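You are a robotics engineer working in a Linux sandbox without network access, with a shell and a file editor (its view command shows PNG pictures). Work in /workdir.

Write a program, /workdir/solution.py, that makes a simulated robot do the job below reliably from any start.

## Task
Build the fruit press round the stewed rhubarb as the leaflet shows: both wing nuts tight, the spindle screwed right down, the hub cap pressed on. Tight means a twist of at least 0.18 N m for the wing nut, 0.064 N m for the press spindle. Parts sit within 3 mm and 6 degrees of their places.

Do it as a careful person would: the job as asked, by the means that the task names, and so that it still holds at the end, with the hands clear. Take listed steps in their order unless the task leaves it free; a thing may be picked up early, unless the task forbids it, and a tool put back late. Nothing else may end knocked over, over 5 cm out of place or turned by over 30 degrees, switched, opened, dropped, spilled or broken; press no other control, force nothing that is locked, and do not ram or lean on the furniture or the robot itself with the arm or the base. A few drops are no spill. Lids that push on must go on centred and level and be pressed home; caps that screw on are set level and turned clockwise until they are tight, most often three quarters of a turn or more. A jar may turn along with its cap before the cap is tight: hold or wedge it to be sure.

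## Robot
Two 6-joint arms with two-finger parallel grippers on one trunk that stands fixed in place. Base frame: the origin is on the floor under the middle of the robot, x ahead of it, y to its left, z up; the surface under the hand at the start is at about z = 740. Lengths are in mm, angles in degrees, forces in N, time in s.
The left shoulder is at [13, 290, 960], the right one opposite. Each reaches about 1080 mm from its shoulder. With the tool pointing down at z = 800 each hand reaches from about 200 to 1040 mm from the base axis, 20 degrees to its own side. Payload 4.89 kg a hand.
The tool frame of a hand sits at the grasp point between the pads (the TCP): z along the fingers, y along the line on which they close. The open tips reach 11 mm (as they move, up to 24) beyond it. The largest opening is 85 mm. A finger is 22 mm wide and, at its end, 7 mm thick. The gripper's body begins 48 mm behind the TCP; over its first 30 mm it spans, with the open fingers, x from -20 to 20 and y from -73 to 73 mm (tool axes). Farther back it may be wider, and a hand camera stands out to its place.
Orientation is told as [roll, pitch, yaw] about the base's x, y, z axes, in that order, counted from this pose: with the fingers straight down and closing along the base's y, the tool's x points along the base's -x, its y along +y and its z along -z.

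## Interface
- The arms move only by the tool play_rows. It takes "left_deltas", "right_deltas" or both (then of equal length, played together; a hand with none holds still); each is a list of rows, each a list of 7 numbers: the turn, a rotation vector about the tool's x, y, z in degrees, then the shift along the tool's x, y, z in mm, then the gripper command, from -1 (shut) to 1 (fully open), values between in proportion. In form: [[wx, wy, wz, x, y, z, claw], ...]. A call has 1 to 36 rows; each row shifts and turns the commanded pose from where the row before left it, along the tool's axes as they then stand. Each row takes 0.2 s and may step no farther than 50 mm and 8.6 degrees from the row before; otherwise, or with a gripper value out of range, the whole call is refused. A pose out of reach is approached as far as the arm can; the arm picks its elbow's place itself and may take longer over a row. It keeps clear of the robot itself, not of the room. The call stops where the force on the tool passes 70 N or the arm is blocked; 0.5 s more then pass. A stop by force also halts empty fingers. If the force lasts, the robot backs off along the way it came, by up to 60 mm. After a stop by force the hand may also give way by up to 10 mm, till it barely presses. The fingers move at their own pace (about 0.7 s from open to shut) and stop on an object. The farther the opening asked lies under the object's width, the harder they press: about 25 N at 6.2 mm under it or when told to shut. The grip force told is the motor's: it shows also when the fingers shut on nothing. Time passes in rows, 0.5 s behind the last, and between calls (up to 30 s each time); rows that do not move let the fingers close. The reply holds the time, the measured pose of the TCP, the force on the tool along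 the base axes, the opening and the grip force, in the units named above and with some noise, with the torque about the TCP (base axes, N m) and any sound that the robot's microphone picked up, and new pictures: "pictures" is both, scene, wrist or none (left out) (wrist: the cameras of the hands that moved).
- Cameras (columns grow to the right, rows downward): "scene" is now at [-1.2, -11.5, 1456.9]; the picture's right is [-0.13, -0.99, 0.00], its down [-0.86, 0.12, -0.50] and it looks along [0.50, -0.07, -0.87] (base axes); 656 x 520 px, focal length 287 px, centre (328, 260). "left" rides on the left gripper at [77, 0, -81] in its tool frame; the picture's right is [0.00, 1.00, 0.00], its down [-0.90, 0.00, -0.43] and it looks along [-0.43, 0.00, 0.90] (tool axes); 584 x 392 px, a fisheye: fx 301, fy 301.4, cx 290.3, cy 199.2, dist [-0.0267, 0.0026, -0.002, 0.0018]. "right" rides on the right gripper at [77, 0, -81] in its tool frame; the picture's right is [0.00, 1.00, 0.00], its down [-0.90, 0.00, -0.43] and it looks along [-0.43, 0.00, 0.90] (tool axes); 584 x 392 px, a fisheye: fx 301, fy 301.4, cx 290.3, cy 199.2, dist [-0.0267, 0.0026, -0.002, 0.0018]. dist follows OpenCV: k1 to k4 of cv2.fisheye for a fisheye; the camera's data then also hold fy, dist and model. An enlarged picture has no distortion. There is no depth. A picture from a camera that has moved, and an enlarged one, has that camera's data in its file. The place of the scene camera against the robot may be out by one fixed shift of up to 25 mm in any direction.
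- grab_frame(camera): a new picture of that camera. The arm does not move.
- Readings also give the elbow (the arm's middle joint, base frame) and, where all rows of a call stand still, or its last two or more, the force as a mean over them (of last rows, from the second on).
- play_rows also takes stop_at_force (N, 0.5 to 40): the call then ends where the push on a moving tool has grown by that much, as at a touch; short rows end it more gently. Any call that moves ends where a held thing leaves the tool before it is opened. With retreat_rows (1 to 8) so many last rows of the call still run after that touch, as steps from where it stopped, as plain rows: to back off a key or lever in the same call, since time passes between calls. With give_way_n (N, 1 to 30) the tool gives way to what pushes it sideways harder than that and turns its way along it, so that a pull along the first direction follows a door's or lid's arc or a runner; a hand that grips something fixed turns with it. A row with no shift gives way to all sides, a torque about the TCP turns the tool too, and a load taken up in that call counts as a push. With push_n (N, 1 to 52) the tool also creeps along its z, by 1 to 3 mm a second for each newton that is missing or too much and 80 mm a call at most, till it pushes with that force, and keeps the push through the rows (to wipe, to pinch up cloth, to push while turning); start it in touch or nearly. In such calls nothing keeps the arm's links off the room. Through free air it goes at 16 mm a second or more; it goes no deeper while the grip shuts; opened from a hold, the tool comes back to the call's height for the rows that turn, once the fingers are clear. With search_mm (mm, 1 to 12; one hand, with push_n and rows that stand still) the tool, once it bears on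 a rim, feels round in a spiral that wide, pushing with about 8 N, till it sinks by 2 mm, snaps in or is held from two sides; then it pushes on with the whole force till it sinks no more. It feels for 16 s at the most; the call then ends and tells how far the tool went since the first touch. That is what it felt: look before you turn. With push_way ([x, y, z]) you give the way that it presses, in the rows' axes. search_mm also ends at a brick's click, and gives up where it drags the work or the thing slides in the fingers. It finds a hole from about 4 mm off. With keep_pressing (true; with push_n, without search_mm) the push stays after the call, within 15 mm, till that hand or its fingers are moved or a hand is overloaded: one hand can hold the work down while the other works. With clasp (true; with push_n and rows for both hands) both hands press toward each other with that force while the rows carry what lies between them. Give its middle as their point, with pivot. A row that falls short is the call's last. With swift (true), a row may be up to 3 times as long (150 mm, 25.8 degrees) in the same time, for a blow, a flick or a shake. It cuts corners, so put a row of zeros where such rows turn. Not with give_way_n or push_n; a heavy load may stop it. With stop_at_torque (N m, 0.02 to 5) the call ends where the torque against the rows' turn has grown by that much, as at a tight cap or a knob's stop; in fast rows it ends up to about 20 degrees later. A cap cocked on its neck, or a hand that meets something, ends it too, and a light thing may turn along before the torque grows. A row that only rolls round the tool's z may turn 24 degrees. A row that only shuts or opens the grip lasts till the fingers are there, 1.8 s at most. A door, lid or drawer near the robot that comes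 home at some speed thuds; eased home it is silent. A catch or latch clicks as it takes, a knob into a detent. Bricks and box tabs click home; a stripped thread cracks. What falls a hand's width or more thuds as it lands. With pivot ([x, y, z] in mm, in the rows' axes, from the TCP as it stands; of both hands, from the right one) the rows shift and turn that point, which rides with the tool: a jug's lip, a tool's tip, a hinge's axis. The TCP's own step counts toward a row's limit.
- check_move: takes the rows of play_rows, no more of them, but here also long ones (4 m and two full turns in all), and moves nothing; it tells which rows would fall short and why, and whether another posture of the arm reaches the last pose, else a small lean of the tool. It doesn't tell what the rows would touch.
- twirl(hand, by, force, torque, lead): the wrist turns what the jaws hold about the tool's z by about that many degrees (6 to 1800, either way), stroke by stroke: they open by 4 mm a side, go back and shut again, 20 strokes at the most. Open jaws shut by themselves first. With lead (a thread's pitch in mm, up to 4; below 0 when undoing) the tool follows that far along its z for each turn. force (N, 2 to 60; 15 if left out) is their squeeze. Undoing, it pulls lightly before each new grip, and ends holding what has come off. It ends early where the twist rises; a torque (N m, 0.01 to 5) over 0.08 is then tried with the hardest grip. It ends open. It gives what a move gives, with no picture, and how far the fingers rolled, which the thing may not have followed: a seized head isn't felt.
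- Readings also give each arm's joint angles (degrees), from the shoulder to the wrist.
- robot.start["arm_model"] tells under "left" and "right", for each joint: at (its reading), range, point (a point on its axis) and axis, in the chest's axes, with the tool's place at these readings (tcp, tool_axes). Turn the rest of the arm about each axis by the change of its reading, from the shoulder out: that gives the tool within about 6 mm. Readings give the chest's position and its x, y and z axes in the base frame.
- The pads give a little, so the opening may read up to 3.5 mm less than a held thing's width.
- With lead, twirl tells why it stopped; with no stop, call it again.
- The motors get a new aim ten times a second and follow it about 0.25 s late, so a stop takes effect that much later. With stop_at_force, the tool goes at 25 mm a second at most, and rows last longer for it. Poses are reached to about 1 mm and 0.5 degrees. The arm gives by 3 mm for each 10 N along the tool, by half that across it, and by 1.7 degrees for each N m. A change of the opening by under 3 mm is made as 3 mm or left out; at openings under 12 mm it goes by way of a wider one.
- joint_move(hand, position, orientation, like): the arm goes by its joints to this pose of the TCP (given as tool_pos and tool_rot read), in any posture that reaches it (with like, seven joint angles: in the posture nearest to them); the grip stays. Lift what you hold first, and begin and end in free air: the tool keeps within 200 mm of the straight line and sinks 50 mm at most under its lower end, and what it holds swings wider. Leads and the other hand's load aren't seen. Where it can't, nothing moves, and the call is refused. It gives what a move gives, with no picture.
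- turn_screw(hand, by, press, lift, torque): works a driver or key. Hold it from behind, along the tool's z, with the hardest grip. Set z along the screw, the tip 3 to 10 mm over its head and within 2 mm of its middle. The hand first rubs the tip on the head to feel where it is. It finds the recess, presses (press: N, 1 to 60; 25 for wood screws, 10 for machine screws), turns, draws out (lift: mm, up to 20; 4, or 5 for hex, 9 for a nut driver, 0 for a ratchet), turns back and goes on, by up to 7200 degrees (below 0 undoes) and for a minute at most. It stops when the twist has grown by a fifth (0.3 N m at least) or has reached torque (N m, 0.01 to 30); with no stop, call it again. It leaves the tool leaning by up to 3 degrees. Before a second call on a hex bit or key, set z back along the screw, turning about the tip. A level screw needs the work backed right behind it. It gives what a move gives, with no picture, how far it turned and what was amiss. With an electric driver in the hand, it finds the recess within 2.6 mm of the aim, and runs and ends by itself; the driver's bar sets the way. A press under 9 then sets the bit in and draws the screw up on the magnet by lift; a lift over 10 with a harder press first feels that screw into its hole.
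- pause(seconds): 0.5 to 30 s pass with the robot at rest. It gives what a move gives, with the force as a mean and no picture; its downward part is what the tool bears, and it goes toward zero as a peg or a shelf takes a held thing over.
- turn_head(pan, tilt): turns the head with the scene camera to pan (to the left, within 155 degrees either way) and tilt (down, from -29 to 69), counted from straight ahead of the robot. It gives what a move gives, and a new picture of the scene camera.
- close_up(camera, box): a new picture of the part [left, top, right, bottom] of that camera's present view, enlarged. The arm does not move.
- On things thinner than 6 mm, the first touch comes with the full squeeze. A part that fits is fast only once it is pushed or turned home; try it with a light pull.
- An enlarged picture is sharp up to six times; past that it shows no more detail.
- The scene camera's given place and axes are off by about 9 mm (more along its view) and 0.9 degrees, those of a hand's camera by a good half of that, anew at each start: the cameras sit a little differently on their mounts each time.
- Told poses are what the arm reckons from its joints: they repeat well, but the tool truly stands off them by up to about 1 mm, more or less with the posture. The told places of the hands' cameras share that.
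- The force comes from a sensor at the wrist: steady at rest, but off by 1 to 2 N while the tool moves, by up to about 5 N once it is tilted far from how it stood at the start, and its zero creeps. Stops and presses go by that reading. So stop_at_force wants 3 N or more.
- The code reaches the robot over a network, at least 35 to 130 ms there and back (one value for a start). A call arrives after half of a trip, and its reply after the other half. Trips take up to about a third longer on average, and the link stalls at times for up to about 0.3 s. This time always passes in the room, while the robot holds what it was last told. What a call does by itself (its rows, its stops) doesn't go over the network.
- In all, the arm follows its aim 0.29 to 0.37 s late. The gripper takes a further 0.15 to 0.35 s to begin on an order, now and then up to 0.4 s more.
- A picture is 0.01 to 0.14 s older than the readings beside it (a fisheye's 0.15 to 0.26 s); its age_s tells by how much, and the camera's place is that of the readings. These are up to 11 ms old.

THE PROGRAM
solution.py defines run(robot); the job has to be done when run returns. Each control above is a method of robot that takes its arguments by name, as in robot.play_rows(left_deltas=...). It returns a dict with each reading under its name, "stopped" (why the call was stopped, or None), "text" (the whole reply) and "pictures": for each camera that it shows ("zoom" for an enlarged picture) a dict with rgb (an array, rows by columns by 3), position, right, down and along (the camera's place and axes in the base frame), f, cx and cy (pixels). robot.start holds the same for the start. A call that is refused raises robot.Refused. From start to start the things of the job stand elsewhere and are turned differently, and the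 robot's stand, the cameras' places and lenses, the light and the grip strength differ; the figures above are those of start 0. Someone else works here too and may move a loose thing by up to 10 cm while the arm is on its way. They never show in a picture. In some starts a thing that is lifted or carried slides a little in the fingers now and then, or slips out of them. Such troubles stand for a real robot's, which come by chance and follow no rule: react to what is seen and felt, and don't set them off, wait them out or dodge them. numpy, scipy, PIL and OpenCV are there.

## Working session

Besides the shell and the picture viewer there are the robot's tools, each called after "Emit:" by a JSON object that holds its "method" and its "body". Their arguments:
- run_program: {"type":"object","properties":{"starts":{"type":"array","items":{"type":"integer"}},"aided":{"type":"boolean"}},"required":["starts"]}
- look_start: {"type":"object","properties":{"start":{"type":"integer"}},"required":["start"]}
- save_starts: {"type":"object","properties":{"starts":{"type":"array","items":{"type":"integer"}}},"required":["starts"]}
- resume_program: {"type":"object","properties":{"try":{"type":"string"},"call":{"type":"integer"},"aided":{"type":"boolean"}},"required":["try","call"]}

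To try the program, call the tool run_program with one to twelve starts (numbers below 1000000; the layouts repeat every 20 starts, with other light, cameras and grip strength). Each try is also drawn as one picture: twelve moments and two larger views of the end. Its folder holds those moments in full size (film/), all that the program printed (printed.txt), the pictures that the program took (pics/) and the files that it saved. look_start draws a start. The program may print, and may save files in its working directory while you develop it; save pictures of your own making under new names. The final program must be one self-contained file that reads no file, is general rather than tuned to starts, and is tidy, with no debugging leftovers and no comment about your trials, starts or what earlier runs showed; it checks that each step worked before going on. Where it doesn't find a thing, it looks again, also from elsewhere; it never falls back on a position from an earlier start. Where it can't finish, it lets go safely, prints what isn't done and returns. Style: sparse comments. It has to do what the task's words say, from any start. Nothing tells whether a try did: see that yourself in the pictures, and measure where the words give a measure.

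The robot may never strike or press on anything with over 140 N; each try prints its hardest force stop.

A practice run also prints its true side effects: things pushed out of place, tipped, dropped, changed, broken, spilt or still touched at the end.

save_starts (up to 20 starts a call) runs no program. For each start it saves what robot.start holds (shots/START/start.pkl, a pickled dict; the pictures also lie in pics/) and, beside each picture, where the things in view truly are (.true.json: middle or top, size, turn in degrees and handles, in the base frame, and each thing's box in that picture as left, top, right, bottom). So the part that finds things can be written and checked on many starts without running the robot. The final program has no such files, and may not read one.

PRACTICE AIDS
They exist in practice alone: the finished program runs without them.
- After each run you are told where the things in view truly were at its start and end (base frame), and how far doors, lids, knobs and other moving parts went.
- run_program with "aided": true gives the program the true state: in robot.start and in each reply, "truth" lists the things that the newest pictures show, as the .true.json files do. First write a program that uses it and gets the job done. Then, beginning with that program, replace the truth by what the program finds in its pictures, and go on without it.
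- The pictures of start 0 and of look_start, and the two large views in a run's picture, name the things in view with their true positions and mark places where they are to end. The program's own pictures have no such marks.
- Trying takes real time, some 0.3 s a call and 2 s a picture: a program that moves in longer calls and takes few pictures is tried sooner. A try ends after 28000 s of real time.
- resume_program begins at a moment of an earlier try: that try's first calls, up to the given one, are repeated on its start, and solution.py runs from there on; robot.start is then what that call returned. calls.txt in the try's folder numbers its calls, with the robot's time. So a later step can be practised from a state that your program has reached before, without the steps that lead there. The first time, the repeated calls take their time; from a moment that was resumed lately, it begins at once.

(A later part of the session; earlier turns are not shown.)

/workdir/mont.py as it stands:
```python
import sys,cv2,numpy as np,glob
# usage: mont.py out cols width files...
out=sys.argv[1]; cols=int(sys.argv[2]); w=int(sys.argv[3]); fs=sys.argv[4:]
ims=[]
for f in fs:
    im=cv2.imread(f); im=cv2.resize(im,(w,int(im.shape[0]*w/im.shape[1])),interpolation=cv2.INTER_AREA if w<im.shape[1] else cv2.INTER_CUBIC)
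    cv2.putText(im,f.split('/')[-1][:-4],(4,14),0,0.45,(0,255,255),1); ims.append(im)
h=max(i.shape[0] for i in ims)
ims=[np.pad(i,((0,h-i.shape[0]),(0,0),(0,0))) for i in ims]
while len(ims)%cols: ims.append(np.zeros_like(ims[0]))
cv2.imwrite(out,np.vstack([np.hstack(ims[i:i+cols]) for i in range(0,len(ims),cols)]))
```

```bash
cd /workdir && cat src/40_bench.py src/90_debug.py t_insp.py mock.py mockall.sh
```

```text
# ---------------------------------------------------------------- the bench

LOOSE_SLACK = np.array([3, 3, 3, 4, 4, 4.0])


class Trouble(Exception):
    """Something went wrong that a new look may mend."""


def slab(x, y, z, T=np.eye(4)):
    return Thing(Kind('room', None, Shape([box(x, y, *z)])), T)


def clearance(points, radii, things):
    """For each set of spheres (n, m, 3), the gap to the nearest of the things, up to 50 mm."""
    gaps = np.full(points.shape[:2], 50.0)
    radii = np.broadcast_to(radii, gaps.shape)
    for thing in things:
        corners = apply(thing.T, thing.shape.corners)
        outside = np.maximum(corners.min(0) - points, points - corners.max(0)).max(-1)
        near = outside - radii < gaps.min(1, keepdims=True)
        if near.any():
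            gaps[near] = np.minimum(gaps[near], thing.distance(points[near]) - radii[near])
    return gaps.min(1)


class Bench:
    """What is known of the table and of the things on it."""

    def __init__(self):
        self.floor = [slab((-300, 1500), (-1500, 1500), (0, TABLE_HEIGHT))]
        self.room = [slab((-300, 165), (-650, 650), (0, 785))]
        self.unseen = [slab((165, 1500), (-1500, 1500), (0, 990))]
        self.things, self.mistakes, self.misgrips = [], [], []
        self.base = self.mat = None

    @property
    def level(self):
        return self.mat.T[2, 3]

    def all_of(self, kind):
        return [thing for thing in self.things if thing.kind is kind]

    def others(self, *left_out):
        return [thing for thing in self.things if thing not in left_out]

    def obstacles(self, *left_out):
        return self.others(*left_out) + self.room + self.unseen

    def ground(self, xy):
        """The height of what a loose part would rest on there."""
        line = np.c_[np.tile(xy, (220, 1)), self.level + np.arange(-20, 200)]
        carriers = self.floor + [thing for thing in self.things if thing.fitted or thing.kind is REST]
        return line[np.min([thing.distance(line) for thing in carriers], 0) < 0.5, 2].max()

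    def trust(self, kind, P):
        """Parts lie on the blue mat or near it; off it, bright steel and wood are easily mistaken."""
        off = (np.abs(apply(inv(self.mat.T), P)[:, :2]) - MAT.shape.corners.max(0)[:2]).max(1)
        beside = 0 if kind in (STAND, REST) else 0.4 if kind.colour == 'mirror' else 1
        return np.where(off < -3, 1, beside / (1 + ((off - kind.shape.reach).clip(0) / 90) ** 2))

    def clashes(self, kind, T, former=None):
        """Whether the foot of such a part at T would lie inside something else."""
        P = apply(T, kind.shape.inside)
        foot = P[P[:, 2] < P[:, 2].min() + 8]
        return any(np.mean(other.distance(foot) < 1) > 0.2 for other in self.obstacles(former)
                   if {kind, other.kind} not in ({SPINDLE, STAND}, {WASHER, REST}))

    def credit(self, kind, T, former):
        """Low for a pose that floats or is sunk in, or where a near look has found nothing."""
        P = apply(T, kind.shape.cloud)
        sunk = -min(top.distance(P).min() for top in self.floor)
        afloat = min(other.distance(P).min() for other in self.floor + self.others(former))
        afloat -= REST.shape.corners[:, 2].max() if kind is WASHER else 0
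        doubts = sum(k is kind and np.linalg.norm(p - T[:3, 3]) < 20 for k, p in self.mistakes)
        return 0.4 ** doubts / (1 + (max(sunk, afloat, 0) / 7) ** 2)

    def detect(self, views, kind, low, high, count=1, former=None):
        """Likely poses of a part between low and high, the best first: (score, pose)."""
        found, level = [], former.bottom if former else self.level
        for rest in kind.rests:
            height = apply(kind.resting(rest, np.zeros(2), 0), kind.shape.cloud)[:, 2].max()
            spots = blobs(views, kind, rest, low, high, level + max(12, 0.7 * height), lambda P: self.trust(kind, P))
            laid = ((match, kind.resting(R, xy, self.ground(xy))) for match, R, xy in spots)
            for match, T in itertools.islice((x for x in laid if not self.clashes(kind, x[1], former)),
                                             count + (6 if kind is COLLAR else 3)):
                ends = [0] if abs(T[2, 2]) > 0.9 or kind.reversible else [0, 180]
                for start in [turned(T, a, apply(T, kind.shape.cloud.mean(0))) for a in ends]:
                    found += [(share * np.sqrt(match) * self.credit(kind, T, former), T)
                              for share, T in settle(views, kind, start, 12, 9)]
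        return sorted(found, key=lambda f: -f[0])

    def identify(self, views, thing):
        """The pose of a thing in close views of where it is thought to be: (support, pose)."""
        kind, shape, xy = thing.kind, thing.shape, thing.middle[:2]
        found = [fit(views, shape, thing.T, LOOSE_SLACK)]
        if found[0][0] < 0.6 or len(kind.rests) > 1:
            span = 25 + shape.reach
            starts = settle(views, kind, thing.T, 12, 9) + self.detect(views, kind, xy - span, xy + span, 1, thing)[:4]
            for share, T in (fit(views, shape, T, LOOSE_SLACK) for _, T in starts):
                found.append((share * min(1, exposure(views, shape, T) / 0.4) - 0.05, T))
        share, T = best_of(found)
        if kind is CAP:
            T = max(T, kind.flipped(T), key=lambda way: np.sum(borne_out(views, CAP_MOUTH, way) - 0.45))
        return share, kind.flipped(T) if kind.reversible and T[2, 2] < -0.5 else T

    def take_stock(self, views):
        """Finds all loose things anew, the large ones first."""
        self.things, self.unseen = [thing for thing in self.things if thing.fitted], []
        T = search(among(views, self.obstacles()), MAT.shape, [self.mat.T], grid(45, 3), 2)[0][1]
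        self.mat.T = fit(views, MAT.shape, T, np.array([10, 10, 0.05, 0.01, 0.01, 2]), (6, 4, 2, 1.3))[1]
        corners = apply(self.mat.T, MAT.shape.corners)[:, :2]
        low, high = corners.min(0) - (60, 130), corners.max(0) + (90, 100)
        for kind, count in KIT.items():
            missing = count - len(self.all_of(kind))
            for score, T in self.detect(among(views, self.obstacles()), kind, low, high, missing) if missing else []:
                if score > 0.12 and len(self.all_of(kind)) < count and not self.clashes(kind, T):
                    self.things.append(Thing(kind, T))

    def seated(self, thing):
        """The thing's pose, set level and down on its ground where it nearly is so."""
        T, tilt = thing.T, tilt_of(thing.T)
        if 0 < tilt < min(6, 180 / thing.shape.reach):
            T = turned(T, tilt, thing.middle, np.cross(T[:3, 2], UP))
        grounds = self.floor + (self.all_of(REST) if thing.kind is WASHER else [])
        P = apply(T, thing.shape.cloud)
        lowest = min(top.distance(P + 3 * UP).min() for top in grounds) - 3
        return shifted(T, -lowest * UP) if abs(lowest) < 2.5 else thing.T

    def neighbours(self, thing, reach):
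        """The loose things within reach of this one, the nearest first."""
        P = apply(thing.T, thing.shape.cloud)
        gaps = {other: other.distance(P).min() for other in self.others(thing) if not other.fitted}
        return sorted((other for other in gaps if gaps[other] < reach), key=gaps.get)

    def lying_on(self, thing):
        P = np.vstack([apply(thing.T, thing.shape.cloud) + rise * UP for rise in (3, 8, 15)])
        return [other for other in self.neighbours(thing, 15)
                if other.middle[2] > thing.middle[2] and other.distance(P).min() < -1.5]

    def free_spots(self, thing, count=8):
        """Places on the mat with room for the thing and the hand, roomy and near ones first."""
        local, limit = grid(400, 20), MAT.shape.corners.max(0)[:2] - thing.shape.reach - 10
        spots = apply(self.mat.T, local[np.all(np.abs(local[:, :2]) < limit, 1)])
        room = clearance(spots[:, None] + 5 * UP, thing.shape.reach, self.obstacles(thing))
        handy = np.min([np.linalg.norm((spots - arm_base(hand))[:, :2], axis=1) for hand in SIDE], 0) > 350
        found = []
        for i in np.argsort(np.linalg.norm(spots - thing.middle, axis=1) - 12 * room):
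            if handy[i] and room[i] > 12 and len(found) < count and all(np.linalg.norm(spots[i] - p) > 45 for p in found):
                found.append(spots[i])
        return found


# ---------------------------------------------------------------- DEBUG (development builds only)
import time, pickle, traceback, base64, os
np.set_printoptions(precision=1, suppress=True, linewidth=200)
LOG = open('log.txt', 'w')
DBG = dict(t=0, calls=0, job=None, shots=[], t0=time.time())
def log(*a): print('%7.1f %4d' % (DBG['t'], DBG['calls']), *a, file=LOG, flush=True)
def ps(T):
    return '%s tilt %.1f yaw %.1f' % (T[:3, 3], tilt_of(T), yaw_of(T))
class Spy:
    def __init__(s, robot): s.r = robot; s.start = robot.start; s.Refused = robot.Refused
    def __getattr__(s, name):
        f = getattr(s.r, name)
        def call(**kw):
            r = f(**kw); DBG['calls'] += 1; DBG['t'] = r.get('time', DBG['t']) or DBG['t']; DBG['reply'] = r
            if name == 'check_move' and 'short' in r['text']: log('   check:', r['text'][:200])
            if name in ('play_rows', 'pause'):
                h = DBG['job'].arm.hand if name == 'pause' else [k for k in kw if k.endswith('_deltas')][0][:-7]
                opts = {k: v for k, v in kw.items() if not k.endswith('_deltas')}
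                extra = [l[:220] for l in r['text'].split('\n') if l.strip() and not l.startswith(('time', 'left_', 'right_', 'chest', 'head pan', 'left joints', 'right joints', 'stops so far'))]
                if opts or r['stopped'] or extra or VERBOSE:
                    log('     .', h[0], len(kw.get(h + '_deltas', [])), opts, r[h + '_tool_pos'], r[h + '_tool_rot'], 'F', r[h + '_ft_force'], 'T', r[h + '_torque'], 'gap', r[h + '_finger_gap'], r[h + '_gripper_force'], ('STOP ' + r['stopped'][:150]) if r['stopped'] else '', [e for e in extra if not (r['stopped'] and r['stopped'][:30] in e)] or '')
            return r
        return call
VERBOSE = True
def wrap_method(cls, name, before=None, after=None):
    f = getattr(cls, name)
    def g(self, *a, **k):
        c = before(self, *a, **k) if before else None
        try: r = f(self, *a, **k)
        except Trouble as e:
            if not getattr(e, 'logged', 0): log('TROUBLE in', name, ':', e); e.logged = 1
            raise
        if after: after(self, r, c, *a, **k)
        return r
    setattr(cls, name, g)
def draw(view, items, tag):
    im = view.rgb[..., ::-1].copy()
    for shape, T in items:
        for u in view.outline(shape, T)[1]: cv2.circle(im, (int(round(u[0] * 8)), int(round(u[1] * 8))), 6, (0, 255, 0), -1, cv2.LINE_AA, 3)
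    cv2.putText(im, '%d %s' % (view.call, tag), (4, 18), 0, .6, (0, 255, 255), 2)
    cv2.imwrite('o%04d_%s.jpg' % (view.call, tag.split()[0]), im, [cv2.IMWRITE_JPEG_QUALITY, 85])
def keep(self, view, c, *a, **k):
    view.call = DBG['calls']; DBG['shots'].append(view); DBG['shots'] = DBG['shots'][-8:]
    job = DBG['job']
    pickle.dump(dict(rgb=view.rgb, tool=view.tool, mount=view.mount.copy(), in_tool=view.in_tool, f=view.f, centre=view.centre, gap=self.gap, hand=self.hand, hold=self.hold if self.held else None,
                     held=self.held and self.held.kind.name, things=[(t.kind.name, t.T, t.fitted) for t in self.bench.things], mat=self.bench.mat.T, base=self.base, done=job.done), open('v%04d.pkl' % view.call, 'wb')) if SAVE_VIEWS else None
SAVE_VIEWS = True
wrap_method(Arm, 'look', after=keep)
def after_inspect(self, share, T0, thing):
    log('inspect', thing.kind.name, '%.2f' % share, ps(thing.T), 'moved %.1f %.1f' % apart(T0, thing.T), 'miss %.1f %.1f %.1f' % STEPS[self.done].miss(thing.T, self.arm.base))
    for v in DBG['shots'][-2:]: draw(v, [(thing.shape, thing.T)], 'inspect %.2f' % share)
wrap_method(Job, 'inspect', lambda s, t: t.T, after_inspect)
_ll = Job.last_look
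def last_look(self, thing):
    T0 = thing.T
    try: _ll(self, thing)
    finally:
        v = DBG['shots'][-1]; sh = support([v], thing.shape, thing.T); log('last look %.2f' % sh, ps(thing.T), 'moved %.1f %.1f' % apart(T0, thing.T)); draw(v, [(thing.shape, thing.T)], 'last %.2f' % sh)
Job.last_look = last_look
def after_hold(self, r, H0):
    a = self.arm; v = DBG['shots'][-1]; sh = support([v], a.held.shape, a.tool @ a.hold); m = a.held.shape.middle
    log('hold %.2f' % sh, 'shift', apply(a.hold, m) - apply(H0, m), 'turn', rotvec(a.hold[:3, :3] @ H0[:3, :3].T), 'gap', a.gap); draw(v, [(a.held.shape, a.tool @ a.hold)], 'hold %.2f' % sh)
wrap_method(Job, 'check_hold', lambda s: s.arm.hold, after_hold)
def after_survey(self, r, c):
    for t in self.bench.things:
        if not t.fitted: log('  found', t.kind.name, t.middle, 'tilt %.0f yaw %.0f' % (tilt_of(t.T), yaw_of(t.T)))
    for v in among(DBG['shots'][-6:], []): draw(v, [(t.shape, t.T) for t in self.bench.things + [self.bench.mat]], 'survey')
wrap_method(Job, 'survey', lambda s: log('SURVEY'), after_survey)
def after_cal(self, r, c, arm):
    log('calibrated', arm.hand, ps(arm.base), 'mount', apply(arm.mount, LENS) - LENS, rotvec(arm.mount[:3, :3]), ['%.2f' % support([v], BASE.shape, arm.base) for v in DBG['shots'][-5:]])
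    for v in DBG['shots'][-5:]: draw(v, [(BASE.shape, arm.base)], 'cal')
wrap_method(Job, 'calibrate_camera', after=after_cal)
def state(job):
    ts = lambda L: [(t.kind.name, t.T, t.fitted) for t in L]
    return dict(things=ts(job.bench.things), room=[t.T for t in job.bench.room], mat=job.bench.mat.T, done=job.done, hand=job.arm.hand, surveys=job.surveys,
                arms={h: (a.mount, a.base, a.aim, a.opening, a.camera.in_tool, a.camera.f, a.camera.centre, a.camera.dist) for h, a in job.arms.items()})
def before_step(self, step):
    log('=== STEP', self.done, step.kind.name, 'wall %.0f cpu %.0f' % (time.time() - DBG['t0'], time.process_time()))
    pickle.dump(dict(state(self), calls=DBG['calls']), open('state%02d.pkl' % self.done, 'wb'))
    if self.done >= STOP_AT: raise SystemExit
wrap_method(Job, 'fit_part', before_step)
for n in ('pick', 'put', 'lower', 'start_thread', 'take_for_turning', 'screw_down', 'tighten', 'press_home', 'recover', 'set_down'):
    wrap_method(Job, n, lambda s, *a, n=n, **k: log('-', n, s.arm.hand))
_plans = plans
def plans(arms, thing, step, ranks):
    for arm, g in _plans(arms, thing, step, ranks):
        log('plan', arm.hand, 'pinch', g.pinch.middle, 'facing', g.facing, 'lean', g.lean, 'depth', g.depth, 'aside', g.aside, thing.kind.name, ps(g.at(thing.T))); yield arm, g
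STOP_AT = 99
RESUME = None
_Job_init = Job.__init__
def job_init(self, robot):
    DBG['job'] = self
    if RESUME: robot.start = dict(robot.start, pictures={h: robot.r.grab_frame(camera=h)['pictures'][h] for h in SIDE})
    _Job_init(self, robot)
    if not RESUME: return
    S = pickle.loads(base64.b64decode(RESUME)); b = self.bench; kinds = {k.name: k for k in [*KIT, BASE]}; DBG['calls'] = S['calls'] + 2
    for name, T, fitted in S['things']: b.things.append(Thing(kinds[name], T)); b.things[-1].fitted = fitted
    self.furnish(b.things.pop(0).T, S['mat'], S['room'][1]); b.things.insert(0, b.things.pop()); b.unseen = []
    self.done, self.arm, self.surveys = S['done'], self.arms[S['hand']], S['surveys']
    for h, (m, base, aim, op, it, f, c, d) in S['arms'].items():
        a = self.arms[h]; a.mount[:] = m; a.base, a.aim, a.opening = base, aim, op
    self.build = self.assemble
Job.__init__ = job_init
_run = run
def run(robot):
    try: _run(Spy(robot))
    except SystemExit: pass
    except Exception: log(traceback.format_exc()); print(traceback.format_exc()[-600:])
    log('END done', DBG['job'].done, 'wall %.0f cpu %.0f' % (time.time() - DBG['t0'], time.process_time()))
_fit_part = Job.fit_part
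def fit_part(self, step):
    try: _fit_part(self, step)
    except Trouble as e:
        if step.kind is not NUT or self.arm.held: raise
        log('SKIPPED', e); print('skipped', step.kind.name, e)
Job.fit_part = fit_part
"""t_insp.py RUNGLOB kindword... : replay the inspections with the present code"""
from t_survey import *
import re
for d in sorted(glob.glob('runs/%s'%sys.argv[1])):
    S=pickle.load(open(d+'/state00.pkl','rb')); files=sorted(glob.glob(d+'/v*.pkl'))
    for line in open(d+'/log.txt'):
        m=re.match(r'\s*[\d.]+\s+(\d+) inspect (.*?) (-?\d\.\d\d) \[(.*?)\] tilt ([\d.]+) yaw (-?[\d.]+) moved ([\d.]+) ([\d.]+)',line)
        if not m or m[2].split()[-1] not in sys.argv[2:]: continue
        c=int(m[1]); kind=KINDS[m[2]]; i=files.index(d+'/v%04d.pkl'%c)
        if 'bad' in sys.argv and float(m[3])>0.8: continue
        views=[load_view(f) for f in files[i-1:i+1]]; v=views[0]; b=bench_of(S); b.unseen=[]; b.mat.T=v.d['mat']; b.things=[]
        for n,T,fitted in v.d['things']: b.things.append(Thing(KINDS[n],T)); b.things[-1].fitted=fitted
        b.base=b.things[0]
        thing=min(b.all_of(kind),key=lambda t:np.linalg.norm(v.project(t.middle)-v.size/2))
        t0=time.time(); share,T=b.identify(among(views,b.others(thing)),thing)
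        old=np.array(m[4].split(),float); dp=np.linalg.norm(T[:3,3]-old)
        diff=dp>1.5 or abs(share-float(m[3]))>0.05
        if diff or share<0.8 or 'all' in sys.argv:
            print(d[-2:],c,kind.name,'old',m[3],old,'t',m[5],'y',m[6],'| new %.2f'%share,T[:3,3].round(1),'t %.0f y %.0f'%(tilt_of(T),yaw_of(T)),'DIFF' if diff else '','%.1fs'%(time.time()-t0),flush=True)
            if 'draw' in sys.argv: sheet([overlay(x,[(kind.shape,T)]) for x in views],'pics/i%s_%d.png'%(d[-2:],c),2,300)
from dev import *
import json,time
G=load('10','15','20','30','35','36','40','50','55','60'); globals().update(G)
NAME={'cross beam':BEAM,'half-round board':BOARD,'pressing block':BLOCK,'pressure pad':PAD,'spacer collar':COLLAR,'thick washer':WASHER,'juice pan':PAN,'press basket':BASKET,'hand wheel':WHEEL,'press spindle':SPINDLE,'wing nut':NUT}
def truth(s):
    th={}
    for c in ('scene','left','right'):
        for t in json.load(open(f'/workdir/shots/{s%20}/pics/000_{c}.true.json'))['things']: th[(t['name'],tuple(t['centre']))]=t
    return list(th.values())
class Refused(Exception): pass
class Mock:
    Refused=Refused
    def __init__(m,s):
        m.start=pickle.load(open(f'shots/{s}/start.pkl','rb')); m.t=0; m.calls=0; m.gap={h:85 for h in SIDE}
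        m.T={h:pose(m.start[h+'_tool_pos'],Rotation.from_euler('xyz',m.start[h+'_tool_rot'],degrees=True).as_matrix()@DOWN) for h in SIDE}
    def reply(m,stopped=None):
        r=dict(stopped=stopped,text='')
        for h in SIDE:
            r[h+'_tool_pos']=m.T[h][:3,3].copy(); r[h+'_tool_rot']=Rotation.from_matrix(m.T[h][:3,:3]@DOWN).as_euler('xyz',degrees=True)
            r[h+'_finger_gap']=m.gap[h]; r[h+'_ft_force']=[0,0,-10]; r[h+'_torque']=[0,0,0]
        return r
    def play_rows(m,**k):
        h=[x for x in k if x.endswith('deltas')][0][:-7]; rows=np.array(k[h+'_deltas']); assert len(rows)<=36
        for r in rows:
            assert np.linalg.norm(r[3:6])<=50 and (np.linalg.norm(r[:3])<=8.6 or (abs(r[2])<=24 and not r[[0,1,3,4,5]].any())),r
            m.T[h]=m.T[h]@pose(r[3:6],from_rotvec(r[:3])); m.gap[h]=(r[6]+1)*42.5 if r[6]>-1 else m.job.arms[h].width
            if not within_reach(h,m.T[h][None],5)[0]: print('   out of reach',m.T[h][:3,3],solve_arm(h,m.T[h][None])[0])
        m.t+=0.2*len(rows)+0.6; m.calls+=1; return m.reply()
    def check_move(m,**k): assert len(list(k.values())[0])<=36; m.calls+=1; return dict(text='ok')
    def pause(m,seconds): m.t+=seconds; return m.reply()
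def touch(self,T,force,step=4):
    short=6 if self.held else 0
    if not self.held and self.gaps(T[None],self.gap,self.bench.floor)[0]<-1: short=4
    self.glide(shifted(T,-short*unit(T[:3,3]-self.aim[:3,3])),step); return short
Arm.touch=touch; Arm.look=lambda s,p,size:type('V',(),{})()
def inspect(self,thing):
    self.close_looks(thing); t=tilt_of(thing.T)
    if not thing.fitted and thing.bottom<760 and getattr(thing,'put',0) and thing.kind is not SPINDLE:
        R=rot('z',yaw_of(thing.T)) if t<40 else thing.T[:3,:3] if thing.kind is not NUT or t>110 else rot('z',yaw_of(thing.T))@LYING
        thing.T=thing.kind.resting(R,thing.middle[:2],749)
    if thing.kind.reversible and thing.T[2,2]<-0.5: thing.T=thing.kind.flipped(thing.T)
    return 1
Job.inspect=inspect; Job.last_look=lambda s,t:None; Job.check_hold=lambda s:None
_turn=Job.turn
Job.turn=lambda s,thing,thread,*a,**k:_turn(s,thing,thread,*a,**k) or thing.T[2,3]<749+thread.seat
Job.tighten=lambda *a:True
_lower=Job.lower
def lower(s,place,T):
    s.arm.held.put=1
    if not place.step or tilt_of(T)<175: print(' [%s->%s tilt %.0f]'%(s.arm.held.kind.name.split()[-1],'own' if place.step else T[:2,3].round(),180-tilt_of(T)),end='')
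    _lower(s,place,T)
Job.lower=lower
_plans=G['plans']
def plans(arms,thing,step,ranks):
    for arm,g in _plans(arms,thing,step,ranks):
        if g.lean or g.pinch.rough or arm is not arms[0] or g.aside: print(' (%s %s l%d d%.1f a%d%s)'%(thing.kind.name.split()[-1],arm.hand[0],g.lean,g.depth,g.aside,' rough' if g.pinch.rough else ''),end='')
        yield arm,g
G['plans']=plans
_rec=Job.recover
def rec(s): print(' TROUBLE',sys.exc_info()[1],end=';'); _rec(s)
Job.recover=rec
KINDS={k.name:k for k in [*KIT,BASE]}
def setup(s):
    m=Mock(s); job=m.job=Job(m); tr=truth(s); b=job.bench; S=pickle.load(open('states/%d.pkl'%s,'rb')); B=S['things'][0][1]; B[2,3]=749; M=S['mat']; M[2,3]=749
    for a in job.arms.values(): a.park(); a.base=B
    job.furnish(B,M,S['room'][1]); b.unseen=[]
    for n,T,_ in S['things'][1:]:
        th=Thing(KINDS[n],T); c=[np.array(t['centre']) for t in tr if NAME[t['name']] is th.kind]
        if c: d=min(c,key=lambda p:np.linalg.norm(p-th.middle))-th.middle; th.T=shifted(T,d+(0,0,0.4))
        if th.kind in (REST,STAND,CAP): th.T=shifted(th.T,(b.ground(th.middle[:2])-th.bottom)*UP)
        if th.bottom<745 and th.kind in (NUT,COLLAR):
            loc=apply(inv(M),th.middle); k=int(np.argmax(np.abs(loc[:2])-(410.4,163.8))); w=M[:3,k]*np.sign(loc[k])
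            while b.mat.distance(apply(th.T,th.shape.cloud)).min()<0: th.T=shifted(th.T,0.5*w)
        if any(o.kind is th.kind and np.linalg.norm(o.middle-th.middle)<8 for o in b.things):
            far=max(c,key=lambda p:np.linalg.norm(p-th.middle)); th.T=th.kind.resting(UPRIGHT if far[2] in (761,752) or far[2]>760.6 else LYING,np.array(far[:2],float),b.ground(np.array(far[:2],float)))
        th.T=b.seated(th); b.things.append(th)
    return m,job
if __name__=='__main__':
  for s in map(int,sys.argv[1:]):
    t0=time.time(); m,job=setup(s); print(s,end='')
    try: job.assemble(); job.leave()
    except Trouble as e: print('FAILED',e)
    print('\n   done',job.done,'sim %.0f calls %d cpu %.0f'%(m.t,m.calls,time.time()-t0),flush=True)
#!/bin/bash
export OMP_NUM_THREADS=1; mkdir -p /tmp/mk; for s in "$@"; do echo $s; done | xargs -P2 -I{} sh -c 'timeout 250 python3 mock.py {} > /tmp/mk/{}.txt 2>&1'
for s in "$@"; do tr -d '\n' < /tmp/mk/$s.txt | sed -e 's/ \[[a-z]*->own tilt [0-9]*\]//g; s/\( TROUBLE[^;]*;\)\1*/\1/g; s/  */ /g; s/\.0//g; s/\. /,/g; s/\.\]/]/g; s/ a0//g' | awk '{ if (length($0)>520) print substr($0,1,400) " ... " substr($0,length($0)-110); else print }'; done
```

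```bash
cd /workdir && export OMP_NUM_THREADS=1 && cat t_survey.py | head -40; time python3 t_insp.py '018*' nut bad draw 2>&1 | cut -c1-170
```

```text
"""python3 t_survey.py runglob [verbose kinds]: redo the survey offline and compare with truth"""
from mock import *
KINDS={k.name:k for k in [*KIT,BASE]}
def load_view(f,mount=None):
    d=pickle.load(open(f,'rb')); F=d['tool']@d['in_tool']
    v=View(dict(rgb=d['rgb'],right=F[:3,0],down=F[:3,1],along=F[:3,2],position=F[:3,3],f=d['f'][0],cx=d['centre'][0]+.5,cy=d['centre'][1]+.5),d['tool'],d['mount'],[(fingers(round(d['gap'])),d['tool'])]); v.d=d; v.call=int(f[-8:-4]); return v
def bench_of(S):
    j=Job.__new__(Job); j.bench=Bench(); j.furnish(S['things'][0][1],S['mat'],S['room'][1]); return j.bench
def judge(s,things):
    tr=truth(s); bad=[]
    for k,n in KIT.items():
        got=[t for t in things if t.kind is k]
        if len(got)<n: bad.append('%s missing'%k.name)
        for t in got:
            c=[np.linalg.norm(t.middle-x['centre']) for x in tr if NAME[x['name']] is k]
            if c and min(c)>8: bad.append('%s off %.0f at %s'%(k.name,min(c),t.middle.round()))
    return bad
if __name__=='__main__':
  for d in sorted(glob.glob('runs/%s'%sys.argv[1])):
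    s=int(d.split('start')[1]); S=pickle.load(open(d+'/state00.pkl','rb')); b=bench_of(S); t0=time.time()
    views=[load_view(f.replace('/o0','/v0').replace('_survey.jpg','.pkl')) for f in sorted(glob.glob(d+'/o*_survey.jpg'))[:6]]
    ad=b.detect; tr=truth(s); marg=[]
    def adopt(views,kind,*a):
        found=ad(views,kind,*a); C=[x['centre'] for x in tr if NAME[x['name']] is kind] or ([np.add(x['centre'],(0,0,-5)) for x in tr if 'washer' in x['name']] if kind is REST else [apply(found[0][1],kind.shape.middle)])
        dist=[min(np.linalg.norm(apply(T,kind.shape.middle)-c) for c in C) for _,T in found]
        good=[max([sc for sc,T in found if np.linalg.norm(apply(T,kind.shape.middle)-c)<9],default=0) for c in C]; false=max([sc for (sc,_),e in zip(found,dist) if e>25],default=0)
        if min(good)<1.6*false or min(good)<0.3: marg.append('%s %.2f/%.2f'%(kind.name.split()[-1],min(good),false))
        if kind.name.split()[-1] in sys.argv[2:]: print('   ',kind.name,[('%.2f'%sc,apply(T,kind.shape.middle).round().tolist(),round(tilt_of(T)),round(e)) for (sc,T),e in list(zip(found,dist))[:7]])
        return found
    b.detect=adopt; b.take_stock(views)
    print(s,judge(s,b.things),marg,'%.0fs'%(time.time()-t0),flush=True)
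    S['things']=[(t.kind.name,t.T,t.fitted) for t in b.things]; S['mat']=b.mat.T; os.makedirs('states',exist_ok=True); pickle.dump(S,open('states/%d.pkl'%(s%20),'wb'))
    if 'draw' in sys.argv: sheet([overlay(v,[(t.shape,t.T) for t in b.things]) for v in among(views,[])],'pics/s%d.png'%s,3,584)
81 718 wing nut old 0.69 [423.1  35.5 782.2] t 89.8 y 104.6 | new 0.91 [439.3  39.8 922.5] t 2 y -125 DIFF 6.3s
81 729 wing nut old 0.42 [436.3  35.  772.7] t 90.1 y 112.2 | new 0.36 [429.4  35.4 782. ] t 87 y 111 DIFF 0.6s
81 761 wing nut old 0.62 [ 447.6 -474.1  742.1] t 84.0 y 21.3 | new 0.62 [ 447.6 -474.1  742.1] t 84 y 21  0.5s
81 779 wing nut old 0.62 [ 447.6 -474.2  741.9] t 85.0 y 21.1 | new 0.62 [ 447.6 -474.2  741.9] t 85 y 21  0.5s
81 797 wing nut old 0.66 [ 447.4 -474.4  739.8] t 82.3 y 21.9 | new 0.64 [ 447.5 -473.9  741.4] t 86 y 21 DIFF 0.3s
81 815 wing nut old 0.69 [ 448.2 -473.6  739.7] t 82.6 y 20.2 | new 0.69 [ 448.2 -473.6  739.7] t 83 y 20  0.5s
81 833 wing nut old 0.60 [ 448.2 -473.7  741.2] t 84.4 y 19.8 | new 0.60 [ 448.2 -473.7  741.2] t 84 y 20  0.3s
81 851 wing nut old 0.60 [ 448.2 -473.8  741.6] t 84.9 y 19.9 | new 0.60 [ 448.2 -473.8  741.6] t 85 y 20  0.3s
81 869 wing nut old 0.65 [ 448.1 -473.8  740.7] t 85.4 y 20.4 | new 0.98 [ 448.8 -476.   753.6] t 124 y 21 DIFF 0.5s
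81 893 wing nut old 0.67 [ 448.  -473.8  740.4] t 85.1 y 20.4 | new 0.99 [ 448.8 -476.   753.8] t 124 y 21 DIFF 0.4s
81 905 wing nut old 0.66 [ 447.7 -474.   740.5] t 84.7 y 21.0 | new 0.66 [ 447.7 -474.   740.5] t 85 y 21  0.2s
81 917 wing nut old 0.60 [ 448.8 -473.9  739.2] t 85.7 y 18.6 | new 0.60 [ 448.8 -473.9  739.2] t 86 y 19  0.4s
81 929 wing nut old 0.54 [ 449.4 -473.4  740.6] t 87.1 y 17.8 | new 0.54 [ 449.4 -473.4  740.6] t 87 y 18  0.5s
81 941 wing nut old 0.59 [ 449.4 -473.5  741.4] t 88.5 y 17.3 | new 0.59 [ 449.4 -473.5  741.4] t 88 y 17  0.3s
81 953 wing nut old 0.60 [ 449.6 -473.8  741.2] t 89.2 y 17.3 | new 0.60 [ 449.6 -473.8  741.2] t 89 y 17  0.3s
81 965 wing nut old 0.61 [ 449.1 -473.8  741. ] t 90.5 y 17.7 | new 0.61 [ 449.1 -473.8  741. ] t 90 y 18  0.3s
81 977 wing nut old 0.65 [ 449.1 -473.8  741.1] t 91.4 y 18.3 | new 0.65 [ 449.1 -473.8  741.1] t 91 y 18  0.3s
81 989 wing nut old 0.68 [ 449.  -473.8  742. ] t 91.8 y 17.8 | new 0.68 [ 449.  -473.8  742. ] t 92 y 18  0.6s
82 689 wing nut old 0.65 [339.5  89.3 921.8] t 6.9 y 107.1 | new 0.86 [341.1  89.6 921.9] t 3 y 101 DIFF 8.2s
85 553 wing nut old 0.63 [ 419.1 -398.4  748. ] t 2.6 y 70.7 | new 0.92 [ 418.9 -397.9  748.4] t 0 y 81 DIFF 6.2s
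87 724 wing nut old 0.58 [339.6  89.6 921.5] t 2.1 y -137.2 | new 0.91 [339.4  90.3 921.9] t 1 y 64 DIFF 8.7s
88 642 wing nut old 0.64 [436.8  92.1 927.2] t 1.5 y 56.9 | new 0.89 [439.9  89.9 921.8] t 3 y 56 DIFF 9.2s
88 690 wing nut old 0.67 [437.2  92.3 927.3] t 1.0 y 54.6 | new 0.90 [440.1  90.2 921.7] t 1 y 55 DIFF 8.3s
88 784 wing nut old 0.51 [ 480.2 -384.1  749.5] t 0.3 y 56.3 | new 0.91 [ 480.3 -384.2  749.3] t 0 y 77 DIFF 6.5s
90 669 wing nut old 0.58 [389.1  90.  922.4] t 2.0 y -142.4 | new 0.89 [388.9  90.1 922.6] t 1 y -122 DIFF 5.8s
90 766 wing nut old 0.35 [ 458.  -394.8  759.3] t 0.8 y -8.7 | new 0.12 [ 454.4 -386.2  754.7] t 2 y -27 DIFF 1.3s
94 500 wing nut old 0.44 [ 422.3 -455.   749. ] t 3.6 y -7.9 | new 0.87 [ 422.  -454.7  749.1] t 2 y 125 DIFF 6.0s
94 529 wing nut old 0.46 [ 380.1 -527.   737.5] t 2.8 y 18.3 | new 0.46 [ 379.6 -527.2  738.7] t 3 y 20  2.2s
94 546 wing nut old 0.37 [ 378.5 -537.1  740.3] t 4.1 y -3.1 | new 0.38 [ 389.2 -525.4  737.4] t 0 y 13 DIFF 6.0s
94 575 wing nut old 0.48 [ 422.3 -453.8  749.4] t 2.3 y -8.6 | new 0.91 [ 421.9 -453.9  749.4] t 2 y -55 DIFF 4.7s
94 745 wing nut old 0.57 [390.  -10.3 921.8] t 3.1 y 48.0 | new 0.91 [390.   -9.7 921.9] t 1 y 62 DIFF 8.6s
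96 673 wing nut old 0.05 [ 384.4 -483.6  751.4] t 89.2 y 178.3 | new 0.05 [ 384.4 -483.6  751.4] t 89 y 178  0.5s
real	1m36.686s
user	1m34.136s
sys	0m0.595s
```

```bash
cd /workdir && python3 mont.py pics/m.png 2 600 pics/i81_761.png pics/i81_729.png pics/i94_529.png pics/i94_546.png pics/i90_766.png pics/i96_673.png
```

```text
(no output)
```

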